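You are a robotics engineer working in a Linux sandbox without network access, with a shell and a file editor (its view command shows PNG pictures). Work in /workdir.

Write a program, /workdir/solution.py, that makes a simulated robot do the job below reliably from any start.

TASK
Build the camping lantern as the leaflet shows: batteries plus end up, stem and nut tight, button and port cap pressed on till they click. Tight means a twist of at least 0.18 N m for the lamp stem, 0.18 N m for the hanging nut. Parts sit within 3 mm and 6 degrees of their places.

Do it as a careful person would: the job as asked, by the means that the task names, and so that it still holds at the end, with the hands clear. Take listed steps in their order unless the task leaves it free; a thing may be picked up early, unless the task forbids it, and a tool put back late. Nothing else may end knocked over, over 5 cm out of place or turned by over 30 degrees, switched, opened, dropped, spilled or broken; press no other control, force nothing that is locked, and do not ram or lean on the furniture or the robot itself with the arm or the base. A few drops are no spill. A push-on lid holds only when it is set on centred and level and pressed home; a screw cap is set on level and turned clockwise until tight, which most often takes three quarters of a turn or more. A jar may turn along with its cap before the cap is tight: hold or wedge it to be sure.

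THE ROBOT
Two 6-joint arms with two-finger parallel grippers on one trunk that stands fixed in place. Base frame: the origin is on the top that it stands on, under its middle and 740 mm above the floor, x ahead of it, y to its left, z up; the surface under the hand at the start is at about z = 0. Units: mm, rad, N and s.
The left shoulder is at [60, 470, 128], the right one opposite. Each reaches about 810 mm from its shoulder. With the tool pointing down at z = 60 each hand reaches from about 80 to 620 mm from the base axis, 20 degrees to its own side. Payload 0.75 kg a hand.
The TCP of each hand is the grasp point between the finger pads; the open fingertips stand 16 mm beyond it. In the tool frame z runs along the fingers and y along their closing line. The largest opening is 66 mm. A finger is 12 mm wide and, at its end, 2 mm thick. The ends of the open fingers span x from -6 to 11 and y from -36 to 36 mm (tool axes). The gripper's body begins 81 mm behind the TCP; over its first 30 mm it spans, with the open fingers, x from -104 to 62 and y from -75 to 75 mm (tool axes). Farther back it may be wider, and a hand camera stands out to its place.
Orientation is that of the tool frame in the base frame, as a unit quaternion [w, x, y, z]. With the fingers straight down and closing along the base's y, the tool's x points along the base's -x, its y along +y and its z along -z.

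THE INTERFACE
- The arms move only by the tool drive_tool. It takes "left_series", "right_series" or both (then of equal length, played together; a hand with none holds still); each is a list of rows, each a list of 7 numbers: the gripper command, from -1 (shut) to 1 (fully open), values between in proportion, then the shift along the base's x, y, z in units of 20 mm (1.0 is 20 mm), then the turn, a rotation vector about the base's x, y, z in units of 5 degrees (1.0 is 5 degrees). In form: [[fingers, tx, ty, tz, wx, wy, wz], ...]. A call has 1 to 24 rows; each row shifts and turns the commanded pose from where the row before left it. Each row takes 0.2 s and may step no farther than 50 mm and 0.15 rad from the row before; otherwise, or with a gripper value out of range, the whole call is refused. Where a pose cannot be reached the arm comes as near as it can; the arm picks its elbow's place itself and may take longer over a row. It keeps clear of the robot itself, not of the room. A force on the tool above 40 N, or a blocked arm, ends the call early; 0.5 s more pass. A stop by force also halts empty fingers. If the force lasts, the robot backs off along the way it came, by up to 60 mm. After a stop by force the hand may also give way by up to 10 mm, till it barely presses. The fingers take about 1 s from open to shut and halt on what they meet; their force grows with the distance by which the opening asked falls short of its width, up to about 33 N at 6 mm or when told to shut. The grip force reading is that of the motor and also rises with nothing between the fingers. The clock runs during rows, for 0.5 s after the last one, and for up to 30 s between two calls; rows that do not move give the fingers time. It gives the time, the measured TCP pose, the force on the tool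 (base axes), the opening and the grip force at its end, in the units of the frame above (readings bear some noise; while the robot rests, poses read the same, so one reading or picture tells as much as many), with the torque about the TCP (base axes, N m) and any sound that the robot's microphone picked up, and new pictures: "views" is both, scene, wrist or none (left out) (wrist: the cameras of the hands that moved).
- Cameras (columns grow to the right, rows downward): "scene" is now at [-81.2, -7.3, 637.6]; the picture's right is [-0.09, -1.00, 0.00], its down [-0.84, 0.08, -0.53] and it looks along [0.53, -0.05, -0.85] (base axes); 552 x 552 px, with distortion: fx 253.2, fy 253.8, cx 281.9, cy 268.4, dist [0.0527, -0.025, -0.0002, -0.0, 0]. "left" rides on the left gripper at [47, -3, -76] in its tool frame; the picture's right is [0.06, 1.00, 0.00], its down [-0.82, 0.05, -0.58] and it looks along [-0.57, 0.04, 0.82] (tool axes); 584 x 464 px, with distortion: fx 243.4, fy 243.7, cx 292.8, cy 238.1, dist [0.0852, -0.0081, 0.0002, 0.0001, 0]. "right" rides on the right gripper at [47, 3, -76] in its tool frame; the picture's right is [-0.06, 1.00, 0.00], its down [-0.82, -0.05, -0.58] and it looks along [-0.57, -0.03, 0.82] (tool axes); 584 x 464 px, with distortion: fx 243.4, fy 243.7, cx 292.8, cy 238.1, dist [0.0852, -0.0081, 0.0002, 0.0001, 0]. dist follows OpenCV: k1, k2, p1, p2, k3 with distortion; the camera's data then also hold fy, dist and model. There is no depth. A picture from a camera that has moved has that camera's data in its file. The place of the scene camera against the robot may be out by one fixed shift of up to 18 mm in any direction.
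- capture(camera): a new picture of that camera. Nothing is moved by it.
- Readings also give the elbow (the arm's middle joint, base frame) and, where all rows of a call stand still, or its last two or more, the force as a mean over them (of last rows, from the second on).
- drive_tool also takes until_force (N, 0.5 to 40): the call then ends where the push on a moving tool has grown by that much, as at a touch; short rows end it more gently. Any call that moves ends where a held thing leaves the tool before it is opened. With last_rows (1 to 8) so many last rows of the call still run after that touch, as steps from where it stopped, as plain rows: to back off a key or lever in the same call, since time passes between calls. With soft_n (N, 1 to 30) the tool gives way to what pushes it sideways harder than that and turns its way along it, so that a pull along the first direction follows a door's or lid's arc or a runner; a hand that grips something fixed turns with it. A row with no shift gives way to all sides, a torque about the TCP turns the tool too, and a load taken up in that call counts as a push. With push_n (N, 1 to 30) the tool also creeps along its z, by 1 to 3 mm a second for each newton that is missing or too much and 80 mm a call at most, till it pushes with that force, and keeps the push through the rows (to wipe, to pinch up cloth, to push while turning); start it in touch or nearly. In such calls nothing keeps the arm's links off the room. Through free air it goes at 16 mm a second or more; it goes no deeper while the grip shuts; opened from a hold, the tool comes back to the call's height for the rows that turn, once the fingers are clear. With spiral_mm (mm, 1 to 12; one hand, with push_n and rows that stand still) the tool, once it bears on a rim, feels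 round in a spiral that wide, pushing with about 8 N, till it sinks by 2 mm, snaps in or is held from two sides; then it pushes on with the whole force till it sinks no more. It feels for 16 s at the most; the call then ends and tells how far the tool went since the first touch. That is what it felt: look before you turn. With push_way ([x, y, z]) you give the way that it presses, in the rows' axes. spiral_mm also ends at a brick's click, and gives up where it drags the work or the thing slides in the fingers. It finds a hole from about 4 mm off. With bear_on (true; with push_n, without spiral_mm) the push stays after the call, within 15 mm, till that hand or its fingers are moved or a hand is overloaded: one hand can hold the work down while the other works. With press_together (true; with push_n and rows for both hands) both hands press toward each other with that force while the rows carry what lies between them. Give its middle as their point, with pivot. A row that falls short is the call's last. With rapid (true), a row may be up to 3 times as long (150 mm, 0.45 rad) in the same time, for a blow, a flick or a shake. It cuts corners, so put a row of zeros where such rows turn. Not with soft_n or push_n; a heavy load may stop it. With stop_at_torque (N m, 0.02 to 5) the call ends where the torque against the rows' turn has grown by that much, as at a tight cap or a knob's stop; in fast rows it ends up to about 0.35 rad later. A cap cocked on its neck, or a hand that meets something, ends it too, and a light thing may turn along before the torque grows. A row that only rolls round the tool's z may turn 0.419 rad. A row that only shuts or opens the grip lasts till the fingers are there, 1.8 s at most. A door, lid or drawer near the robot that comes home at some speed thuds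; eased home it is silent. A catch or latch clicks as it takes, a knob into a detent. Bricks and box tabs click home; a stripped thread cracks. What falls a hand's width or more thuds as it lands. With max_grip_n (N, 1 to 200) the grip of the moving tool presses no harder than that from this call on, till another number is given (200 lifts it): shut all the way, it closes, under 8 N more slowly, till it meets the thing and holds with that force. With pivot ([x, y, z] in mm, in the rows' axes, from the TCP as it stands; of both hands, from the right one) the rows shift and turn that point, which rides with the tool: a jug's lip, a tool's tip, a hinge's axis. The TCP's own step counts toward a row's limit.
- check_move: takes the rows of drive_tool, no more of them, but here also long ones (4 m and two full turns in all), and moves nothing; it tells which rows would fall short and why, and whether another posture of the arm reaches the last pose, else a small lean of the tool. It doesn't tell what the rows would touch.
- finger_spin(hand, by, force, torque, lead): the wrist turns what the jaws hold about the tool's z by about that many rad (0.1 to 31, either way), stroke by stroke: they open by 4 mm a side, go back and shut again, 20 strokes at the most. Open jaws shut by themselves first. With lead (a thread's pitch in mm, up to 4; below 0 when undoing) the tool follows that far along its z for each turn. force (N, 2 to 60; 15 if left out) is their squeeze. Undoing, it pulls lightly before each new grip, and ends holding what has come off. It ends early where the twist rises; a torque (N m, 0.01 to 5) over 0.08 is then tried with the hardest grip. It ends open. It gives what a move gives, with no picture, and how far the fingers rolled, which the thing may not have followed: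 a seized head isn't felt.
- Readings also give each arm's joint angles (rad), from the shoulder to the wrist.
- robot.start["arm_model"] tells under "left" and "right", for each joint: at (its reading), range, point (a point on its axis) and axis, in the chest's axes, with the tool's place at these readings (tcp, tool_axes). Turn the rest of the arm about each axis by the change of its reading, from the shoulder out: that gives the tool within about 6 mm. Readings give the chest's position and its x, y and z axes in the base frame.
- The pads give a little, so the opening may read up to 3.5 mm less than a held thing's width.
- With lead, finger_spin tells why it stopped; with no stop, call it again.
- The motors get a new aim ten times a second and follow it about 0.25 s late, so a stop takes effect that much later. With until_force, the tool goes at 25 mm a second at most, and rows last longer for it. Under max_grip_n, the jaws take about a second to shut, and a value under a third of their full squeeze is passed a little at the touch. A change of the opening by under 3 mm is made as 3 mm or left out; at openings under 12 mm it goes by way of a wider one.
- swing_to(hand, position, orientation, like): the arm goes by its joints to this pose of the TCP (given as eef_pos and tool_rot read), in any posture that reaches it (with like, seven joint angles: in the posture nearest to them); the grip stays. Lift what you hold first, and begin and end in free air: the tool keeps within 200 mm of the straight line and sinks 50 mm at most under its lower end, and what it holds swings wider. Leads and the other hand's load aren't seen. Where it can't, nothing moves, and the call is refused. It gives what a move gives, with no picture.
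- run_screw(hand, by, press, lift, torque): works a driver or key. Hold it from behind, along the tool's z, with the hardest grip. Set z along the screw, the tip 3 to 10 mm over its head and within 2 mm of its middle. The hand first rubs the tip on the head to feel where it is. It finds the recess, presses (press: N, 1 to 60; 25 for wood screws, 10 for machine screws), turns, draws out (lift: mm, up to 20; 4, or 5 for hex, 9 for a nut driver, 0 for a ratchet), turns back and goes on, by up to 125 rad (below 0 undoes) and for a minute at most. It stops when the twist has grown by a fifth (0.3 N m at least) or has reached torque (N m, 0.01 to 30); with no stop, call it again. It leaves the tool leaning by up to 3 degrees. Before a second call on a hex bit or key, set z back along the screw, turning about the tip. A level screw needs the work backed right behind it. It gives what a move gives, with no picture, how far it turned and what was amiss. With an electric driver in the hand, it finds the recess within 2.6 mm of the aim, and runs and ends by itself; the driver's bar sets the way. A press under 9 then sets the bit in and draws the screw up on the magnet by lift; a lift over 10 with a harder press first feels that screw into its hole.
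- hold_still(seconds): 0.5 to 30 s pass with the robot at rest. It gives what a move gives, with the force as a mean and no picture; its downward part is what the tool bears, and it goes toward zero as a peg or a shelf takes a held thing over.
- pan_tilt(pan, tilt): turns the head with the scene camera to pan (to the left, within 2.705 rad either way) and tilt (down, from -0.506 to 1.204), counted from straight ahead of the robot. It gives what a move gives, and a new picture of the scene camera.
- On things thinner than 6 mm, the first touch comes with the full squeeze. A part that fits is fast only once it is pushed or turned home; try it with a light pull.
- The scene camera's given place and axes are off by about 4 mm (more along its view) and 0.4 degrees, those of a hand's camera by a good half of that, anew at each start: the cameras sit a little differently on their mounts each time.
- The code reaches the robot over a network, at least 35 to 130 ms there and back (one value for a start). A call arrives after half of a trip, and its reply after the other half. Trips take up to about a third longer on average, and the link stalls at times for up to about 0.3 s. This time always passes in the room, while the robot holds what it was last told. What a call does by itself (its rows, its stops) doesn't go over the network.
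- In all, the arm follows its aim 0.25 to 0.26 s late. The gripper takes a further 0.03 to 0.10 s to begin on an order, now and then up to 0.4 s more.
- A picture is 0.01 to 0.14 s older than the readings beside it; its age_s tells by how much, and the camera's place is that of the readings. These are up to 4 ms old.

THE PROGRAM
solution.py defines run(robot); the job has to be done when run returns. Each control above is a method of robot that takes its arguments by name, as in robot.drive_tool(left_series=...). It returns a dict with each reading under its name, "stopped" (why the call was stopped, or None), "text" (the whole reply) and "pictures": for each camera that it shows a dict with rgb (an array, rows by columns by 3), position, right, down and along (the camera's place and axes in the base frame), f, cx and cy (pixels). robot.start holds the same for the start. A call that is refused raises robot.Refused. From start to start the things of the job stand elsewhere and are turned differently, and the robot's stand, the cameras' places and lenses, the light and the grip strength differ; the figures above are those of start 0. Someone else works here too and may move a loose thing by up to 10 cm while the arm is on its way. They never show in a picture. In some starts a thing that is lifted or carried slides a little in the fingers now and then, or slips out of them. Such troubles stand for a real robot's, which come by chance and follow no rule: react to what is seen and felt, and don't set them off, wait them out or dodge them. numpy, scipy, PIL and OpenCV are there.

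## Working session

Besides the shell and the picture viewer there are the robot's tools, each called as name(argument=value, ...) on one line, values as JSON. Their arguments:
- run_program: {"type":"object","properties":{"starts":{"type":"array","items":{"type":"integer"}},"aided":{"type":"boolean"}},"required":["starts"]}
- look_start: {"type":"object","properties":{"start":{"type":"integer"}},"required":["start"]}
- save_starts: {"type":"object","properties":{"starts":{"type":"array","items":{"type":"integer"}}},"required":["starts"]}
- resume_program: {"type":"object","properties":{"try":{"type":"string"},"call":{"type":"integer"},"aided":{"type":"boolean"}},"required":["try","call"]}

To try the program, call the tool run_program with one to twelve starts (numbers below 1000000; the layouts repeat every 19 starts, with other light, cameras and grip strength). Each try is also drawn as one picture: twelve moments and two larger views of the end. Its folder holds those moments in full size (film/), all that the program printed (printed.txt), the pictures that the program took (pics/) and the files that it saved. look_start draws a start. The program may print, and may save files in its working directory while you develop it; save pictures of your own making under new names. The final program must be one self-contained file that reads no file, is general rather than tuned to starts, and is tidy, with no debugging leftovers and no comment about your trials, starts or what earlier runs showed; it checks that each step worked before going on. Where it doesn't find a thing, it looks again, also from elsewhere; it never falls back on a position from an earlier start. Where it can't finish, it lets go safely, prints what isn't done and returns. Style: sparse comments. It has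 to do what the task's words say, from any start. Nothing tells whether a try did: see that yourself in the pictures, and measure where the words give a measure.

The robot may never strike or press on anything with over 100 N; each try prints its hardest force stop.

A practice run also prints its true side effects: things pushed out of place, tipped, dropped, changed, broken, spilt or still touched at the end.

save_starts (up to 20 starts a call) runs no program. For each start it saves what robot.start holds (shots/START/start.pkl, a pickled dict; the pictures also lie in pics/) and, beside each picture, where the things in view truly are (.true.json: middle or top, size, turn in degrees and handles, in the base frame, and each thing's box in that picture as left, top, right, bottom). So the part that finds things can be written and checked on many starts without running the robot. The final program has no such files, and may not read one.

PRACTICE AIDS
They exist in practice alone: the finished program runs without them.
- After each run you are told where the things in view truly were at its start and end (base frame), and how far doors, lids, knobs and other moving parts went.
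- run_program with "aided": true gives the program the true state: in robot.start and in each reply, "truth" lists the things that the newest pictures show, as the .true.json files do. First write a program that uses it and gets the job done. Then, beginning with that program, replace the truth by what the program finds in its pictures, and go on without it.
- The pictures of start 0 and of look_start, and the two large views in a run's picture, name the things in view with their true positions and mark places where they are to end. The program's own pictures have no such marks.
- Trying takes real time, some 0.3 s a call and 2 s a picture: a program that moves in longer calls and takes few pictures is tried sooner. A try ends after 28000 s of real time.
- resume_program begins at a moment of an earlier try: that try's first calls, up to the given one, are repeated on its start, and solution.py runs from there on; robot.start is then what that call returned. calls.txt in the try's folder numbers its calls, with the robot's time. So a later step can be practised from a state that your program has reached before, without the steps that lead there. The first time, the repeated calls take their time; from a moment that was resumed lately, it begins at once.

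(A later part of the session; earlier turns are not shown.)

View /workdir/v/l003.png

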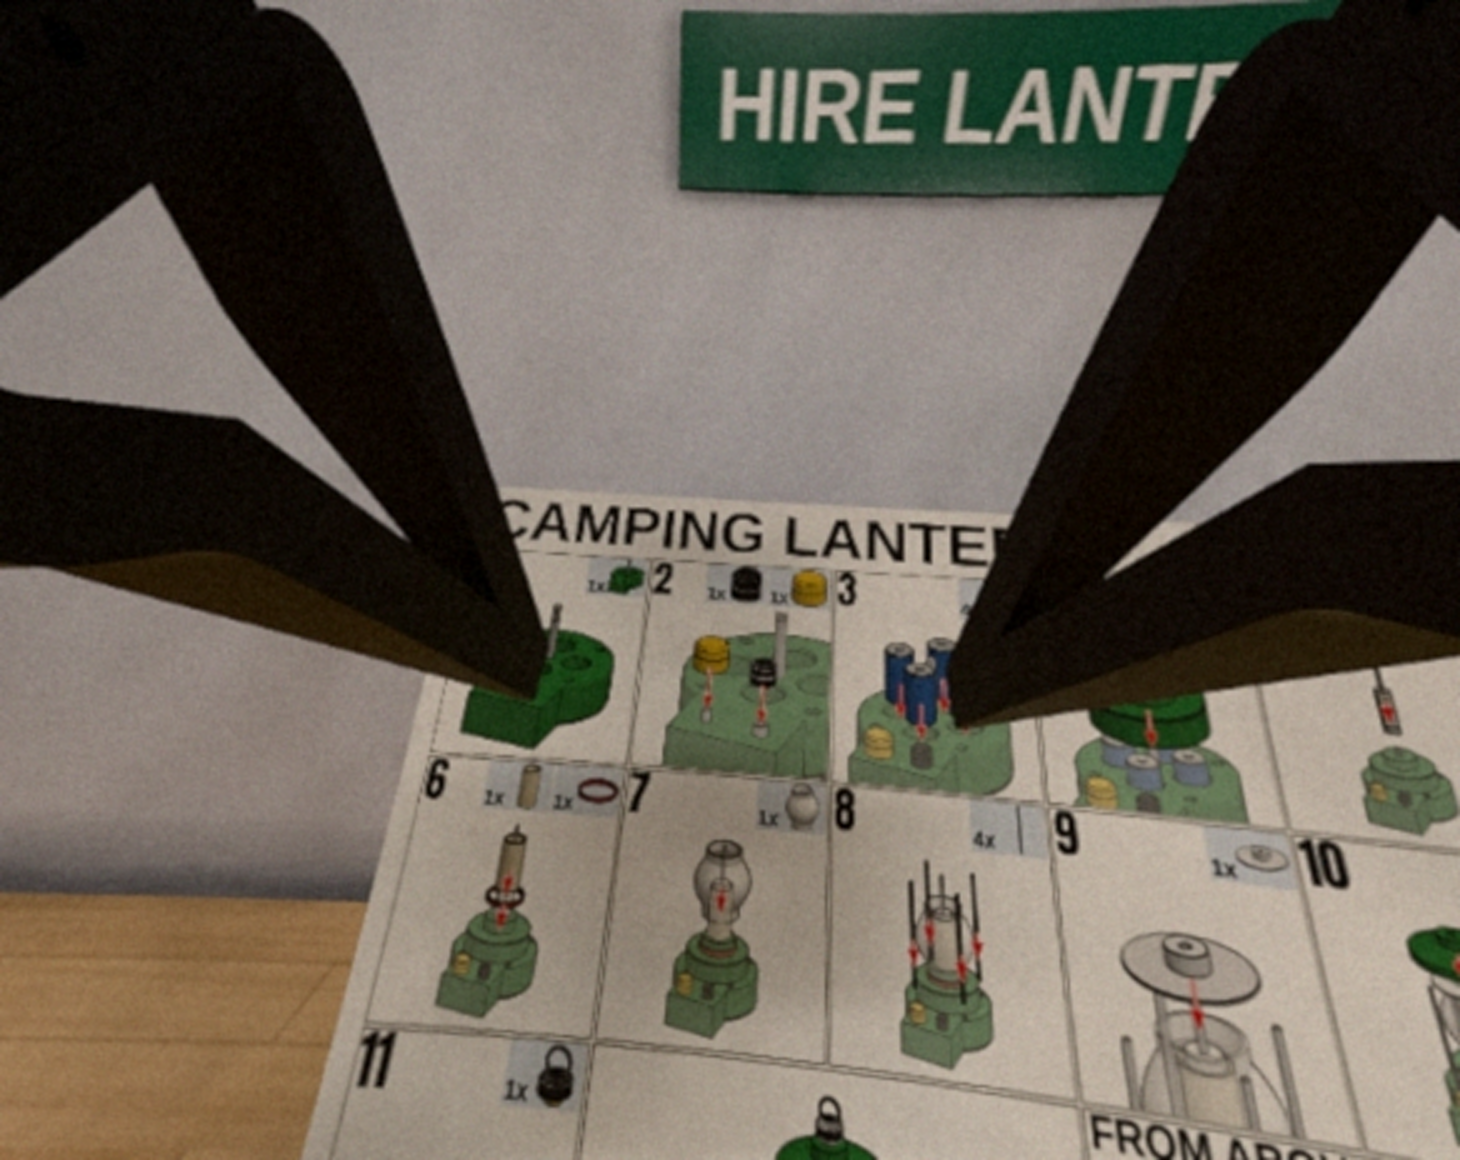

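View /workdir/v/l007.png

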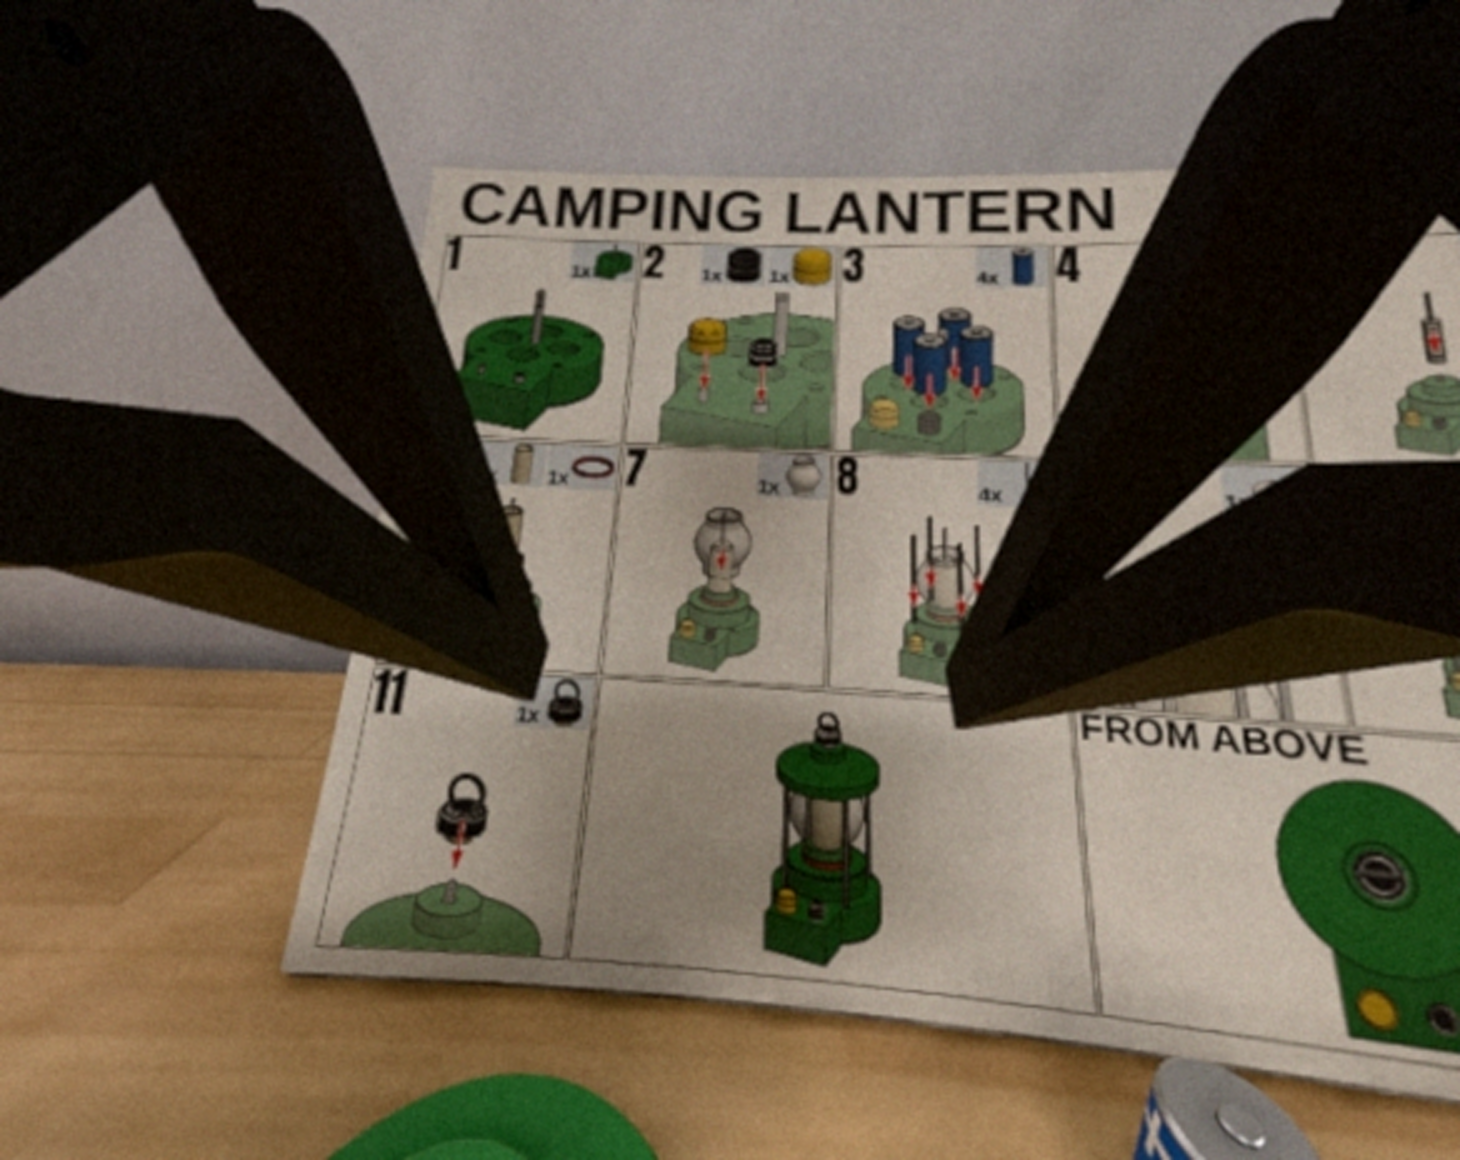

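```bash
cd /workdir
python3 - <<'E'
import json,glob,collections
c=collections.Counter()
for s in range(19):
    d=json.load(open(f'/workdir/shots/{s}/pics/000_scene.true.json'))
    k=[k for k in d if isinstance(d[k],list)][0]
    for e in d[k]: c[(e['name'],e['tilt'],tuple(e['size']),tuple(e['foot_top_z']))]+=1
for k,v in sorted(c.items()): print(k,v)
import pickle,numpy as np
for s in range(19):
    d=pickle.load(open(f'/workdir/shots/{s}/start.pkl','rb'))
    p=d['pictures']; print(s,p['scene']['position'],p['scene']['f'],p['scene']['rgb'].shape,p['left']['f'],p['left']['cx'],p['left']['cy'],p['left']['dist'][:2],p['left']['rgb'].shape,p['right']['f'],d['head pan, tilt'],d['left_width'])
from scipy.spatial.transform import Rotation as Rot
for s in range(19):
    d=pickle.load(open(f'/workdir/shots/{s}/start.pkl','rb'))
    o=[]
    for h in('left','right'):
        q=d[h+'_tool_rot']; R=Rot.from_quat([*q[1:],q[0]]).as_matrix(); p=d['pictures'][h]
        o.append((np.round(R.T@(p['position']-d[h+'_eef_pos']),1),np.round(R.T@p['along'],3),np.round(R.T@p['right'],2)))
    print(s,*o[0],*o[1])
E
```

```text
('battery cover', 0, (96.0, 96.0, 46.0), (0.0, 46.0)) 19
('diffuser tube', 0, (36.0, 36.0, 74.0), (0.0, 74.0)) 19
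('globe seal', 0, (60.0, 60.0, 8.0), (0.0, 8.0)) 19
('guard rod', 0, (6.0, 6.0, 160.0), (8.0, 168.0)) 76
('lamp stem', 0, (26.0, 26.0, 137.0), (8.0, 145.0)) 19
('lantern base', 0, (128.0, 168.0, 100.0), (0.0, 100.0)) 19
('lantern globe', 0, (87.0, 87.0, 100.0), (0.0, 100.0)) 19
('lantern hood', 0, (128.0, 128.0, 40.0), (0.0, 40.0)) 19
('large battery', 0, (26.0, 26.0, 50.0), (0.0, 51.0)) 76
('reflector disc', 0, (90.0, 90.0, 24.0), (0.0, 24.0)) 19
0 [-81.2  -7.3 637.6] 253.2 (552, 552, 3) 243.4 292.8 238.1 [ 0.0852 -0.0081] (464, 584, 3) 243.4 [-0.093, 1.012] 66.1
1 [-80.7   3.8 637.9] 253.9 (552, 552, 3) 243.4 292.8 238.1 [ 0.0852 -0.0081] (464, 584, 3) 243.4 [0.049, 1.009] 66.0
2 [-86.6 -10.1 633. ] 245.3 (552, 552, 3) 243.4 292.8 238.1 [ 0.0852 -0.0081] (464, 584, 3) 243.4 [-0.138, 1.073] 65.9
3 [-74.3 -11.8 645.8] 260.2 (552, 552, 3) 243.4 292.8 238.1 [ 0.0852 -0.0081] (464, 584, 3) 243.4 [-0.138, 0.915] 66.0
4 [-83.9  -5.1 634.9] 282.6 (552, 552, 3) 243.4 292.8 238.1 [ 0.0852 -0.0081] (464, 584, 3) 243.4 [-0.068, 1.047] 66.0
5 [-77.    5.8 641.9] 289.1 (552, 552, 3) 243.4 292.8 238.1 [ 0.0852 -0.0081] (464, 584, 3) 243.4 [0.07, 0.96] 66.0
6 [-78.8  -7.4 640. ] 248.6 (552, 552, 3) 243.4 292.8 238.1 [ 0.0852 -0.0081] (464, 584, 3) 243.4 [-0.091, 0.983] 66.0
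7 [-82.8  -8.3 636.1] 244.7 (552, 552, 3) 243.4 292.8 238.1 [ 0.0852 -0.0081] (464, 584, 3) 243.4 [-0.108, 1.031] 66.1
8 [-79.1   1.1 639.5] 248.5 (552, 552, 3) 243.4 292.8 238.1 [ 0.0852 -0.0081] (464, 584, 3) 243.4 [0.014, 0.988] 66.0
9 [-87.1   7.4 632.2] 282.7 (552, 552, 3) 243.4 292.8 238.1 [ 0.0852 -0.0081] (464, 584, 3) 243.4 [0.101, 1.084] 66.0
10 [-8.730e+01  6.000e-01  6.317e+02] 287.8 (552, 552, 3) 243.4 292.8 238.1 [ 0.0852 -0.0081] (464, 584, 3) 243.4 [0.007, 1.089] 66.0
11 [-7.810e+01  5.000e-01  6.406e+02] 250.1 (552, 552, 3) 243.4 292.8 238.1 [ 0.0852 -0.0081] (464, 584, 3) 243.4 [0.007, 0.976] 66.0
12 [-90.9  15.2 630.1] 258.5 (552, 552, 3) 243.4 292.8 238.1 [ 0.0852 -0.0081] (464, 584, 3) 243.4 [0.216, 1.112] 66.1
13 [-72.3  -1.  647.2] 255.0 (552, 552, 3) 243.4 292.8 238.1 [ 0.0852 -0.0081] (464, 584, 3) 243.4 [-0.01, 0.897] 65.9
14 [-81.    1.6 637.5] 261.4 (552, 552, 3) 243.4 292.8 238.1 [ 0.0852 -0.0081] (464, 584, 3) 243.4 [0.019, 1.014] 66.0
15 [-78.2  12.2 641.4] 244.3 (552, 552, 3) 243.4 292.8 238.1 [ 0.0852 -0.0081] (464, 584, 3) 243.4 [0.148, 0.965] 65.9
16 [-79.6  10.3 639.7] 291.2 (552, 552, 3) 243.4 292.8 238.1 [ 0.0852 -0.0081] (464, 584, 3) 243.4 [0.126, 0.986] 65.9
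17 [-85.8 -10.7 633.7] 274.2 (552, 552, 3) 243.4 292.8 238.1 [ 0.0852 -0.0081] (464, 584, 3) 243.4 [-0.143, 1.063] 66.0
18 [-78.5  -3.4 640.1] 273.2 (552, 552, 3) 243.4 292.8 238.1 [ 0.0852 -0.0081] (464, 584, 3) 243.4 [-0.04, 0.983] 66.1
0 [ 46.2  -3.6 -76.6] [-0.574  0.035  0.818] [0.06 1.   0.  ] [ 48.2   1.8 -75.7] [-0.575 -0.035  0.818] [-0.06  1.    0.  ]
1 [ 46.2  -3.2 -76.4] [-0.573  0.037  0.819] [ 0.06  1.   -0.  ] [ 48.    2.  -76.1] [-0.575 -0.034  0.818] [-0.06  1.   -0.  ]
2 [ 46.3  -3.3 -76.4] [-0.575  0.035  0.817] [ 0.06  1.   -0.  ] [ 47.9   1.9 -76. ] [-0.574 -0.036  0.818] [-0.06  1.    0.  ]
3 [ 46.7  -3.  -76.7] [-0.574  0.035  0.818] [ 0.06  1.   -0.  ] [ 47.8   1.7 -75.7] [-0.573 -0.034  0.819] [-0.06  1.   -0.  ]
4 [ 46.3  -3.1 -76.6] [-0.573  0.035  0.819] [ 0.06  1.   -0.  ] [ 48.1   1.6 -76. ] [-0.575 -0.035  0.818] [-0.06  1.    0.  ]
5 [ 46.4  -2.8 -76.4] [-0.574  0.035  0.818] [0.06 1.   0.  ] [ 48.    1.9 -76. ] [-0.575 -0.035  0.818] [-0.06  1.    0.  ]
6 [ 46.2  -3.2 -76.7] [-0.574  0.035  0.818] [ 0.06  1.   -0.  ] [ 48.    1.8 -75.9] [-0.574 -0.034  0.818] [-0.06  1.   -0.  ]
7 [ 46.5  -3.  -76.5] [-0.574  0.034  0.818] [0.06 1.   0.  ] [ 48.3   1.9 -75.9] [-0.575 -0.034  0.818] [-0.06  1.   -0.  ]
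8 [ 46.6  -3.2 -76.6] [-0.574  0.036  0.818] [ 0.06  1.   -0.  ] [ 48.2   1.8 -75.7] [-0.573 -0.035  0.819] [-0.06  1.    0.  ]
9 [ 46.4  -3.2 -76.3] [-0.575  0.032  0.818] [0.06 1.   0.  ] [ 47.9   1.5 -76. ] [-0.574 -0.035  0.818] [-0.06  1.    0.  ]
10 [ 46.6  -3.1 -76.5] [-0.572  0.034  0.819] [ 0.06  1.   -0.  ] [ 48.    1.7 -76. ] [-0.573 -0.035  0.819] [-0.06  1.    0.  ]
11 [ 46.3  -3.1 -76.6] [-0.573  0.033  0.819] [0.06 1.   0.  ] [ 48.    1.6 -75.9] [-0.573 -0.036  0.819] [-0.06  1.    0.  ]
12 [ 46.6  -3.3 -76.5] [-0.574  0.036  0.818] [ 0.06  1.   -0.  ] [ 48.3   1.8 -76. ] [-0.575 -0.033  0.818] [-0.06  1.   -0.  ]
13 [ 46.2  -2.8 -76.7] [-0.573  0.035  0.819] [0.06 1.   0.  ] [ 48.3   1.7 -75.9] [-0.574 -0.034  0.818] [-0.06  1.   -0.  ]
14 [ 46.5  -3.6 -76.5] [-0.575  0.035  0.818] [ 0.06  1.   -0.  ] [ 48.    1.8 -76.1] [-0.574 -0.035  0.818] [-0.06  1.    0.  ]
15 [ 46.6  -3.2 -76.7] [-0.573  0.035  0.819] [ 0.06  1.   -0.  ] [ 48.2   1.4 -75.7] [-0.573 -0.034  0.819] [-0.06  1.   -0.  ]
16 [ 46.7  -3.1 -76.4] [-0.576  0.033  0.817] [0.06 1.   0.  ] [ 49.1   1.8 -75.3] [-0.574 -0.036  0.818] [-0.06  1.    0.  ]
17 [ 46.4  -3.1 -76.3] [-0.574  0.036  0.818] [ 0.06  1.   -0.  ] [ 48.    2.  -75.8] [-0.574 -0.035  0.818] [-0.06  1.    0.  ]
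18 [ 46.4  -3.  -76.2] [-0.573  0.035  0.819] [ 0.06  1.   -0.  ] [ 48.3   1.9 -76.2] [-0.573 -0.035  0.819] [-0.06  1.   -0.  ]
```

```bash
mkdir -p /workdir/dev; cd /workdir; cat > dev/k0.py <<'E'
import numpy as np, pickle, time
from scipy.spatial.transform import Rotation as Rot
DOWN=np.diag([-1.,1,-1])
SIDE={'left':1,'right':-1}
def q2R(q): return Rot.from_quat([q[1],q[2],q[3],q[0]]).as_matrix()
def Rz(a): return Rot.from_euler('z',a,degrees=True).as_matrix()
def Ry(a): return Rot.from_euler('y',a,degrees=True).as_matrix()
def Rx(a): return Rot.from_euler('x',a,degrees=True).as_matrix()
def pose(az,pitch=0): return Rz(az)@Ry(-pitch)@DOWN
def ik(h,p,R):
    s=SIDE[h]; M=np.diag([1.,-s,1])
    w=M@(np.asarray(p,float)-200*R[:,2]-[60,470*s,128]); Rm=M@R@np.diag([1.,-s,1])
    q1=np.arctan2(w[1],w[0]); r=np.hypot(w[0],w[1]); d=np.linalg.norm(w)
    if d>605: return None
    a=np.arccos((305.94**2+d*d-300**2)/(2*305.94*d)); b=np.arccos((305.94**2+300**2-d*d)/(2*305.94*300))
    q2=np.pi/2-np.arctan2(w[2],r)-a-0.1974; q4=np.pi-b+0.1974
    L=(Rz(np.degrees(q1))@Ry(np.degrees(q2+q4-np.pi/2))).T@Rm@np.array([[0,0,-1.],[0,1,0],[1,0,0]])
    q5,q6,q7=Rot.from_matrix(L).as_euler('XYX')
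    return np.array([q1,q2,0,q4,q5,q6,q7])
class Rig:
    def __init__(s,robot):
        s.robot=robot; s.last=robot.start; s.log=[('start',{},robot.start)]; s.g={'left':1,'right':1}
    def call(s,name,**k):
        r=getattr(s.robot,name)(**k); s.log.append((name,k,r))
        if 'left_eef_pos' in r: s.last=r
        return r
    def p(s,h): return np.array(s.last[h+'_eef_pos'],float)
    def R(s,h): return q2R(s.last[h+'_tool_rot'])
    def rel(s,h,d,w=(0,0,0),g=None,step=30,views='none',pad=0,**k):
        d=np.array(d,float); w=np.array(w,float)
        if g is not None: s.g[h]=g
        n=int(max(1,np.ceil(np.linalg.norm(d)/step),np.ceil(np.linalg.norm(w)/0.14)))
        rows=[[float(x) for x in [s.g[h],*(d/n/20),*(np.degrees(w)/n/5)]]]*n+[[s.g[h],0,0,0,0,0,0]]*pad
        while len(rows)>24:
            s.call('drive_tool',**{h+'_series':rows[:24]},**k); rows=rows[24:]
        return s.call('drive_tool',**{h+'_series':rows},views=views,**k)
    def go(s,h,p,R=None,**k):
        w=np.zeros(3) if R is None else Rot.from_matrix(R@s.R(h).T).as_rotvec()
        r=s.rel(h,np.array(p)-s.p(h),w,**k)
        e=np.zeros(3) if R is None else Rot.from_matrix(s.R(h)@R.T).as_rotvec()
        print(len(s.log)-1,h,np.round(p),'err',np.round(s.p(h)-p,1),np.round(np.degrees(e),1),r['stopped'],r[h+'_ft_force'],r['t'])
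        return r
    def save(s): pickle.dump(s.log,open('log.pkl','wb'))
E
python3 - <<'E'
import sys; sys.path.insert(0,'/workdir/dev')
from k0 import *
d=pickle.load(open('/workdir/shots/0/start.pkl','rb'))
for h in SIDE: print(ik(h,d[h+'_eef_pos'],q2R(d[h+'_tool_rot'])).round(3),d[h+'_joint angles'])
print(ik('left',[470.1, 314.6, 166.1],q2R([0.295, 0.004, 0.956, 0.0])).round(3),[0.48, -0.024, 0.0, 1.929, -0.394, 0.735, 0.698])
E
```

```text
[0.892 0.202 0.    1.323 0.    1.632 0.886] [0.894, 0.206, 0.0, 1.319, 0.0, 1.634, 0.887]
[0.907 0.317 0.    1.025 0.    1.816 0.901] [0.908, 0.318, 0.0, 1.025, 0.0, 1.817, 0.901]
[ 0.48  -0.027  0.     1.931 -0.397  0.732  0.7  ] [0.48, -0.024, 0.0, 1.929, -0.394, 0.735, 0.698]
```

```bash
cd /workdir; cat > solution.py <<'E'
import sys; sys.path.insert(0,'/workdir/dev')
from k0 import *
CAM=np.array([47.,0,-76])
def run(robot):
    g=Rig(robot)
    def view(h,tgt,az,pitch,dist,off=20,via=215):
        R=pose(az,pitch); a=np.radians(off)
        ray=R@np.array([-np.sin(a),0,np.cos(a)])
        p=np.array(tgt)-ray*dist-R@CAM
        q=ik(h,p,R)
        if q is None or abs(q[6])>2.95 or q[5]>2.15: print('skip',h,tgt,az,pitch,q); return
        if via and np.linalg.norm((p-g.p(h))[:2])>25:
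            if g.p(h)[2]<via-20: g.go(h,[*g.p(h)[:2],via])
            g.go(h,[*p[:2],max(via,p[2])],R)
        g.go(h,p,R,views='wrist')
    try:
        g.go('left',[300,400,260],pose(0))
        B=[325+0,-82,40]; B=[364,-78,40]
        for az in (0,50,100,140,-40,-80):
            view('right',B,az,0,180,off=12,via=0)
        for az in (0,50,100,140,-40):
            view('right',B,az,25,200,off=18,via=0)
        view('right',[345,-82,40],10,45,170,off=25,via=0)
        view('right',[300,-90,45],10,45,130,off=25,via=0)
        view('right',[300,-90,45],10,0,130,off=18,via=0)
        view('right',[300,-90,45],60,0,130,off=18,via=0)
        view('right',[309,-289,12],0,0,130,off=15)
        view('right',[309,-289,12],-20,40,130,off=25)
        view('right',[345,-464,4],0,0,120,off=15)
        view('right',[345,-464,4],0,35,120,off=25)
        view('right',[455,-290,50],30,0,190,off=12)
        view('right',[455,-290,50],30,45,170,off=25)
        view('right',[455,-290,50],80,45,170,off=25)
        view('right',[575,-440,20],0,0,190,off=18)
        view('right',[575,-440,20],0,45,170,off=25)
        view('right',[225,-410,5],20,0,120,off=15)
        view('right',[225,-410,5],20,30,120,off=22)
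        view('right',[215,-240,5],40,0,120,off=15)
        view('right',[215,-240,5],40,35,120,off=22)
        view('right',[385,-195,15],60,0,140,off=15)
        view('right',[385,-195,15],10,20,140,off=20)
        view('right',[385,-195,15],120,20,140,off=20)
        g.go('right',[*g.p('right')[:2],260])
        g.go('right',[300,-400,260],pose(0),views='scene')
        g.go('left',[330,150,260],pose(-40))
        view('left',[446,74,23],-40,0,170,off=15)
        view('left',[446,74,23],-40,40,150,off=25)
        view('left',[331,96,25],-40,0,130,off=15)
        view('left',[331,96,25],-60,40,120,off=25)
        view('left',[142,130,37],-70,0,170,off=15)
        view('left',[142,130,37],-70,45,140,off=25)
        g.go('left',[*g.p('left')[:2],260])
        view('left',[372,292,100],-30,0,200,off=15,via=260)
        view('left',[372,292,80],-90,45,150,off=28,via=260)
        view('left',[260,282,80],-90,45,190,off=28,via=260)
        view('left',[260,282,100],-80,0,230,off=15,via=260)
        g.go('left',[*g.p('left')[:2],260])
        g.go('left',[300,400,260],pose(0),views='scene')
    finally:
        g.save()
E
```

```text
(no output)
```

run_program(starts=[0])

```text
start 0: the program ran to its end; ended at 186 s after 98 calls; force stops 0; side effects: none; picture: runs/004_start0/film.png
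truly, at the start (base frame, mm): lantern base middle [345.0, -82.0, 50.0], turned -79.0 degrees; large battery middle [230.0, 55.0, 25.0], turned -58.0 degrees; guard rod middle [188.0, 276.0, 88.0], turned -85.0 degrees; large battery middle [482.0, -76.0, 25.0], turned 81.0 degrees; guard rod middle [230.0, 280.0, 88.0], turned -85.0 degrees; large battery middle [442.0, 200.0, 25.0], turned 167.0 degrees; guard rod middle [273.0, 283.0, 88.0], turned -85.0 degrees; large battery middle [331.0, 96.0, 25.0], turned -145.0 degrees; guard rod middle [316.0, 287.0, 88.0], turned -85.0 degrees; battery cover middle [446.0, 74.0, 23.0], turned -88.0 degrees; diffuser tube middle [142.0, 130.0, 37.0], turned -80.0 degrees; globe seal middle [345.0, -464.0, 4.0], turned 83.0 degrees; lantern globe middle [455.0, -290.0, 50.0], turned -91.0 degrees; reflector disc middle [309.0, -289.0, 12.0], turned -91.0 degrees; lantern hood middle [575.0, -440.0, 20.0], turned 113.0 degrees; lamp stem middle [372.0, 292.0, 76.0], turned -85.0 degrees
truly, at the end (base frame, mm): lantern base middle [278.0, -26.0, 50.0], turned -82.0 degrees; large battery middle [230.0, 55.0, 25.0], turned -58.0 degrees; guard rod middle [188.0, 276.0, 88.0], turned -85.0 degrees; large battery middle [482.0, -76.0, 25.0], turned 81.0 degrees; guard rod middle [230.0, 280.0, 88.0], turned -85.0 degrees; large battery middle [442.0, 200.0, 25.0], turned 167.0 degrees; guard rod middle [273.0, 283.0, 88.0], turned -85.0 degrees; large battery middle [331.0, 96.0, 25.0], turned -145.0 degrees; guard rod middle [316.0, 287.0, 88.0], turned -85.0 degrees; battery cover middle [446.0, 74.0, 23.0], turned -88.0 degrees; diffuser tube middle [142.0, 130.0, 37.0], turned -80.0 degrees; globe seal middle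 [345.0, -464.0, 4.0], turned 83.0 degrees; lantern globe middle [455.0, -290.0, 50.0], turned -91.0 degrees; reflector disc middle [309.0, -289.0, 12.0], turned -91.0 degrees; lantern hood middle [575.0, -440.0, 20.0], turned 113.0 degrees; lamp stem middle [372.0, 292.0, 76.0], turned -85.0 degrees
15.] err [ 3.2 -0.  -5.8] [1.1 0.6 0.1] None [10.0, -10.7, 3.1] 140.6
72 left [407. 107.  58.] err [-1.2  2.7 12.2] [-1.1 -0.8  0.3] None [1.4, -1.4, 4.5] 142.3
73 left [406. 110. 215.] err [ -1.6   0.5 -17.8] [0. 0. 0.] None [0.2, -0.4, -7.2] 143.9
74 left [341.  87. 215.] err [ 0.5 -0.9 12.9] [-1.4 -1.2 -0.1] None [-10.3, 13.2, -7.6] 145.5
75 left [341.  87.  75.] err [-0.   0.7  4.8] [-0.2 -0.2  0.1] None [1.4, -2.0, 4.3] 147.3
76 left [341.  88. 215.] err [  0.2  -2.  -15.7] [0. 0. 0.] None [-2.7, 3.6, -6.6] 148.9
77 left [319. 117. 215.] err [ 0.2 -1.9  7.3] [-0.6  0.5 -0. ] None [6.2, -9.6, 3.0] 150.7
78 left [319. 117.  48.] err [-0.8  1.6 10.3] [-0.9 -1.2 -0.8] None [2.3, -0.5, 3.1] 152.5
79 left [318. 118. 215.] err [ -1.2   0.8 -15.6] [0. 0. 0.] None [0.1, -1.3, -7.0] 154.3
80 left [143. 127. 215.] err [ 2.2  1.6 10.3] [-1.2 -1.1 -0.2] None [-2.0, 9.7, -6.1] 156.1
81 left [143. 127. 125.] err [ 0.1 -1.8  5.6] [-0.2  0.1 -0.2] None [-0.6, -1.7, 4.5] 157.5
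82 left [143. 125. 215.] err [ -0.3   0.2 -12.5] [0. 0. 0.] None [0.4, -1.0, -6.0] 158.7
83 left [127. 172. 215.] err [ 0.6 -0.8  9.1] [-1.   0.1  0.4] None [1.5, -5.8, 4.6] 160.5
84 left [127. 172.  64.] err [ 0.4 -0.8  3.8] [-1.1  0.2  0.4] None [2.6, -1.4, 3.1] 162.4
85 left [127. 171. 260.] err [ -1.1   1.9 -11.7] [0. 0. 0.] None [0.9, -0.7, -6.6] 164.6
86 left [368. 294. 260.] err [-2.3 -2.8  6.6] [-0.9 -0.1 -0.4] None [-9.5, 4.5, -7.7] 167.2
87 left [368. 294. 217.] err [ 0.8 -0.8  3.8] [-0.2  0.1 -0.3] None [4.8, -2.5, 4.5] 168.2
88 left [369. 294. 260.] err [-1.1  1.2 -3.9] [0. 0. 0.] None [-8.4, 5.3, -8.1] 169.2
89 left [372. 348. 260.] err [2.7 1.9 3.3] [-0.2  0.5  0.7] None [-1.3, -0.7, 0.9] 171.7
90 left [372. 348. 103.] err [-1.7  0.5  2.4] [-0.3  0.  -0.2] None [1.0, 1.7, 4.3] 173.5
91 left [370. 349. 260.] err [  1.1  -0.9 -11.5] [0. 0. 0.] None [0.0, -1.1, -6.3] 175.3
92 left [260. 377. 260.] err [ 2.1 -0.3  9.1] [ 0.2 -1.3 -0.3] None [6.8, 0.5, 3.3] 176.7
93 left [260. 377. 115.] err [-3.   1.2  2.8] [-0.1 -0.6 -0.6] None [1.0, 1.2, 5.2] 178.5
94 left [257. 378. 260.] err [-0.8  0.5 -8.2] [0. 0. 0.] None [0.7, -0.1, -6.1] 180.1
95 left [258. 294. 260.] err [-0.7 -0.5  2.7] [ 0.1 -0.2 -1.2] None [-4.9, 4.5, -7.4] 181.9
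96 left [258. 294. 246.] err [ 1.9 -0.9  4.1] [ 0.3 -0.1 -0. ] None [2.1, -2.2, 5.0] 182.7
97 left [260. 293. 260.] err [-0.7  0.5 -4.6] [0. 0. 0.] None [-5.7, 4.2, -7.5] 183.4
98 left [300 400 260] err [ 0.2 -2.2  0.8] [ 0.8  0.2 -0.3] None [-0.2, 0.2, -1.0] 186.0
```

```bash
cd /workdir; cat > dev/sheet.py <<'E'
import cv2,numpy as np,sys,glob,os
def sheet(files,out,cols=4,scale=0.68,flip=True):
    ims=[]
    for f in files:
        im=cv2.imread(f)
        if 'scene' in f or 'film' in f: im=cv2.resize(im,(584,464))
        elif flip: im=np.ascontiguousarray(im[::-1,::-1])
        im=cv2.resize(im,None,fx=scale,fy=scale,interpolation=cv2.INTER_AREA)
        cv2.putText(im,os.path.basename(f)[:-4],(3,14),0,0.5,(0,255,255),1)
        ims.append(im)
    while len(ims)%cols: ims.append(ims[0]*0)
    cv2.imwrite(out,np.vstack([np.hstack(ims[i:i+cols]) for i in range(0,len(ims),cols)]))
if __name__=='__main__':
    run,a,b=sys.argv[1],int(sys.argv[2]),int(sys.argv[3])
    d=glob.glob(f'/workdir/runs/{run}*')[0]
    fs=[f for f in sorted(glob.glob(d+'/pics/*.png'),key=lambda f:int(os.path.basename(f).split('_')[0])) if a<=int(os.path.basename(f).split('_')[0])<=b]
    print(len(fs)); sheet(fs,'/workdir/v/sheet.png',cols=int(sys.argv[4]) if len(sys.argv)>4 else 4,scale=float(sys.argv[5]) if len(sys.argv)>5 else 0.68)
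E
ls runs/004_start0/pics/*.png | xargs -n1 basename | tr '\n' ' '; python3 dev/sheet.py 004 1 24; head -30 runs/004_start0/printed.txt
```

```text
000_left.png 000_right.png 000_scene.png 002_right.png 003_right.png 005_right.png 006_right.png 007_right.png 009_right.png 010_right.png 011_right.png 013_right.png 014_right.png 015_right.png 017_right.png 018_right.png 019_right.png 020_right.png 024_right.png 028_right.png 032_right.png 036_right.png 040_right.png 044_right.png 048_right.png 052_right.png 056_right.png 060_right.png 064_right.png 068_right.png 072_right.png 076_right.png 079_right.png 083_right.png 086_scene.png 089_left.png 093_left.png 096_left.png 100_left.png 103_left.png 107_left.png 111_left.png 114_left.png 118_left.png 121_left.png 123_scene.png 16
1 left [300 400 260] err [ 2.7 -1.9  2.9] [-0.5 -0.2  0.2] None [8.0, -2.6, 3.9] 2.4
2 right [374. -78. 140.] err [-2.8 -1.6  3.7] [0.1 0.  0.1] None [-3.0, -3.2, 3.6] 4.0
3 right [370. -71. 140.] err [ 0.7 -1.6 -3.3] [ 0.3  0.8 -0.5] None [-5.5, -7.7, -0.5] 6.0
4 right [362. -69. 140.] err [ 1.3  1.5 -1.4] [-0.1  0.8  0.1] None [-1.8, -1.9, -1.3] 8.2
5 right [357. -72. 140.] err [ 1.5  0.8 -8. ] [-0.6  1.6 -0.1] None [13.8, 18.0, 1.4] 9.8
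6 right [371. -84. 140.] err [-3.4 -1.   8.8] [-2.6  2.2  1. ] None [-9.3, -11.0, -5.0] 14.9
7 right [366. -87. 140.] err [ 3.4  0.3 -9.9] [-1.5  0.5 -0.5] None [14.3, 17.1, 3.1] 16.8
8 right [302. -78. 137.] err [-1.6 -0.1  2.3] [0.3 2.3 0.2] None [6.1, 14.1, 1.6] 19.6
9 right [ 324. -125.  137.] err [0.3 0.3 3. ] [-0.   1.4  0.6] None [7.9, 11.4, 0.8] 21.6
10 right [ 375. -139.  137.] err [-3.6 -2.9  4.4] [ 0.8  1.4 -0.2] None [-10.0, -6.6, -2.6] 23.6
11 right [ 411. -118.  137.] err [ 1.9 -0.2 -0.7] [ 0.3  0.7 -0.4] None [-15.4, -10.6, -3.7] 25.5
12 right [317. -38. 137.] err [ 1.8  1.3 -0.5] [-1.8  1.2  1.1] None [-7.4, -18.7, -4.6] 30.7
13 right [273. -95.  78.] err [-0.9  0.9 -3.7] [-0.4  1.1 -0.8] None [2.9, 12.5, -3.5] 32.7
14 right [265. -96.  69.] err [0.4 0.3 0. ] [-0.1 -0.3  0.5] None [2.3, 12.4, -4.7] 33.5
15 right [307. -89.  93.] err [-2.4 -1.9  3.9] [ 0.4 -0.4 -1.2] None [-5.6, -11.4, -1.5] 35.3
16 right [303. -84.  93.] err [ 1.2 -0.   0.6] [-0.   0.9 -0.3] None [-7.9, -13.0, -2.7] 37.3
17 right [305. -84. 215.] err [  1.7   3.2 -11.8] [0. 0. 0.] None [-1.9, -2.4, -6.1] 38.9
18 right [ 322. -289.  215.] err [ 0.9  2.8 13.3] [-0.9 -1.   0.3] None [10.2, 6.6, 4.9] 41.1
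19 right [ 322. -289.   62.] err [-2.9 -2.9  6. ] [ 0.5 -1.1 -0.2] None [0.5, 1.4, 5.1] 42.9
20 right [ 320. -292.  215.] err [ -0.2  -0.5 -13.3] [0. 0. 0.] None [0.6, -0.1, -7.5] 44.5
21 right [ 278. -278.  215.] err [0.8 2.9 8.6] [ 0.3 -0.9  0.8] None [3.4, 5.5, 2.5] 46.2
22 right [ 278. -278.   39.] err [-1.4 -2.3  4.6] [ 0.  -0.8 -0.3] None [0.6, 1.9, 5.5] 48.2
23 right [ 277. -280.  215.] err [ -0.1  -1.3 -11.2] [0. 0. 0.] None [1.1, 1.2, -7.5] 50.0
24 right [ 361. -464.  215.] err [-0.6  0.9  5.1] [ 0.9  0.5 -1.3] None [-8.2, -0.1, -5.9] 52.0
25 right [ 361. -464.   44.] err [2.9 0.9 6.1] [ 0.5 -0.2 -0.3] None [1.8, -0.3, 5.3] 53.8
26 right [ 364. -463.  215.] err [ -2.    0.  -11.7] [0. 0. 0.] None [0.6, 0.3, -7.5] 55.6
27 right [ 323. -464.  215.] err [ 1.9 -0.4  7.6] [-0.1 -0.7 -0.3] None [5.7, -0.7, 5.2] 57.2
28 right [ 323. -464.   29.] err [ 0.  -0.1  3.2] [ 0.2 -0.6  0.5] None [1.8, 1.8, 6.2] 59.4
29 right [ 323. -464.  215.] err [ -2.3   0.8 -10.3] [0. 0. 0.] None [2.4, 1.5, -7.8] 61.6
30 right [ 461. -286.  215.] err [ 0.2 -2.2  2.4] [ 0.4 -0.6 -0.5] None [-12.9, -5.9, -6.1] 63.8
```

View /workdir/v/sheet.png

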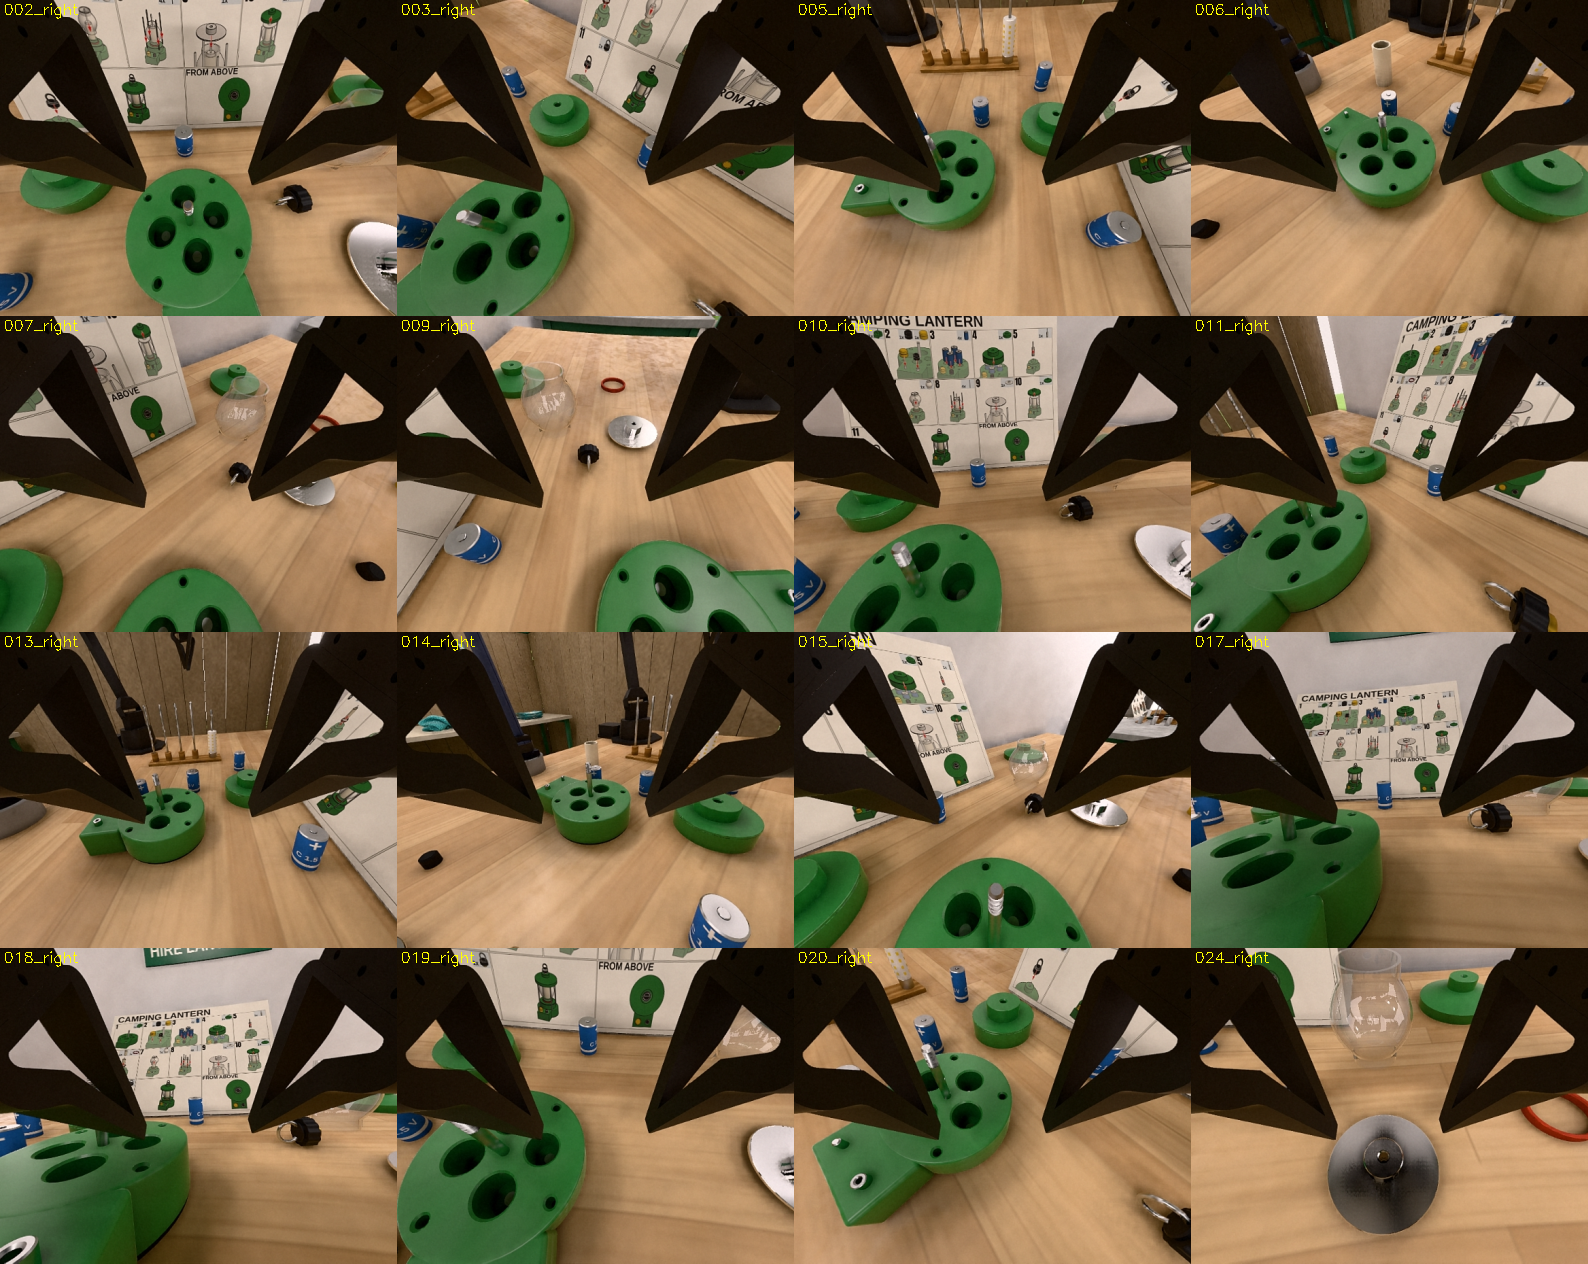

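```bash
cd /workdir; python3 dev/sheet.py 004 28 85; cp v/sheet.png v/s1.png;  python3 dev/sheet.py 004 87 122 4 0.68
```

```text
15
10
```

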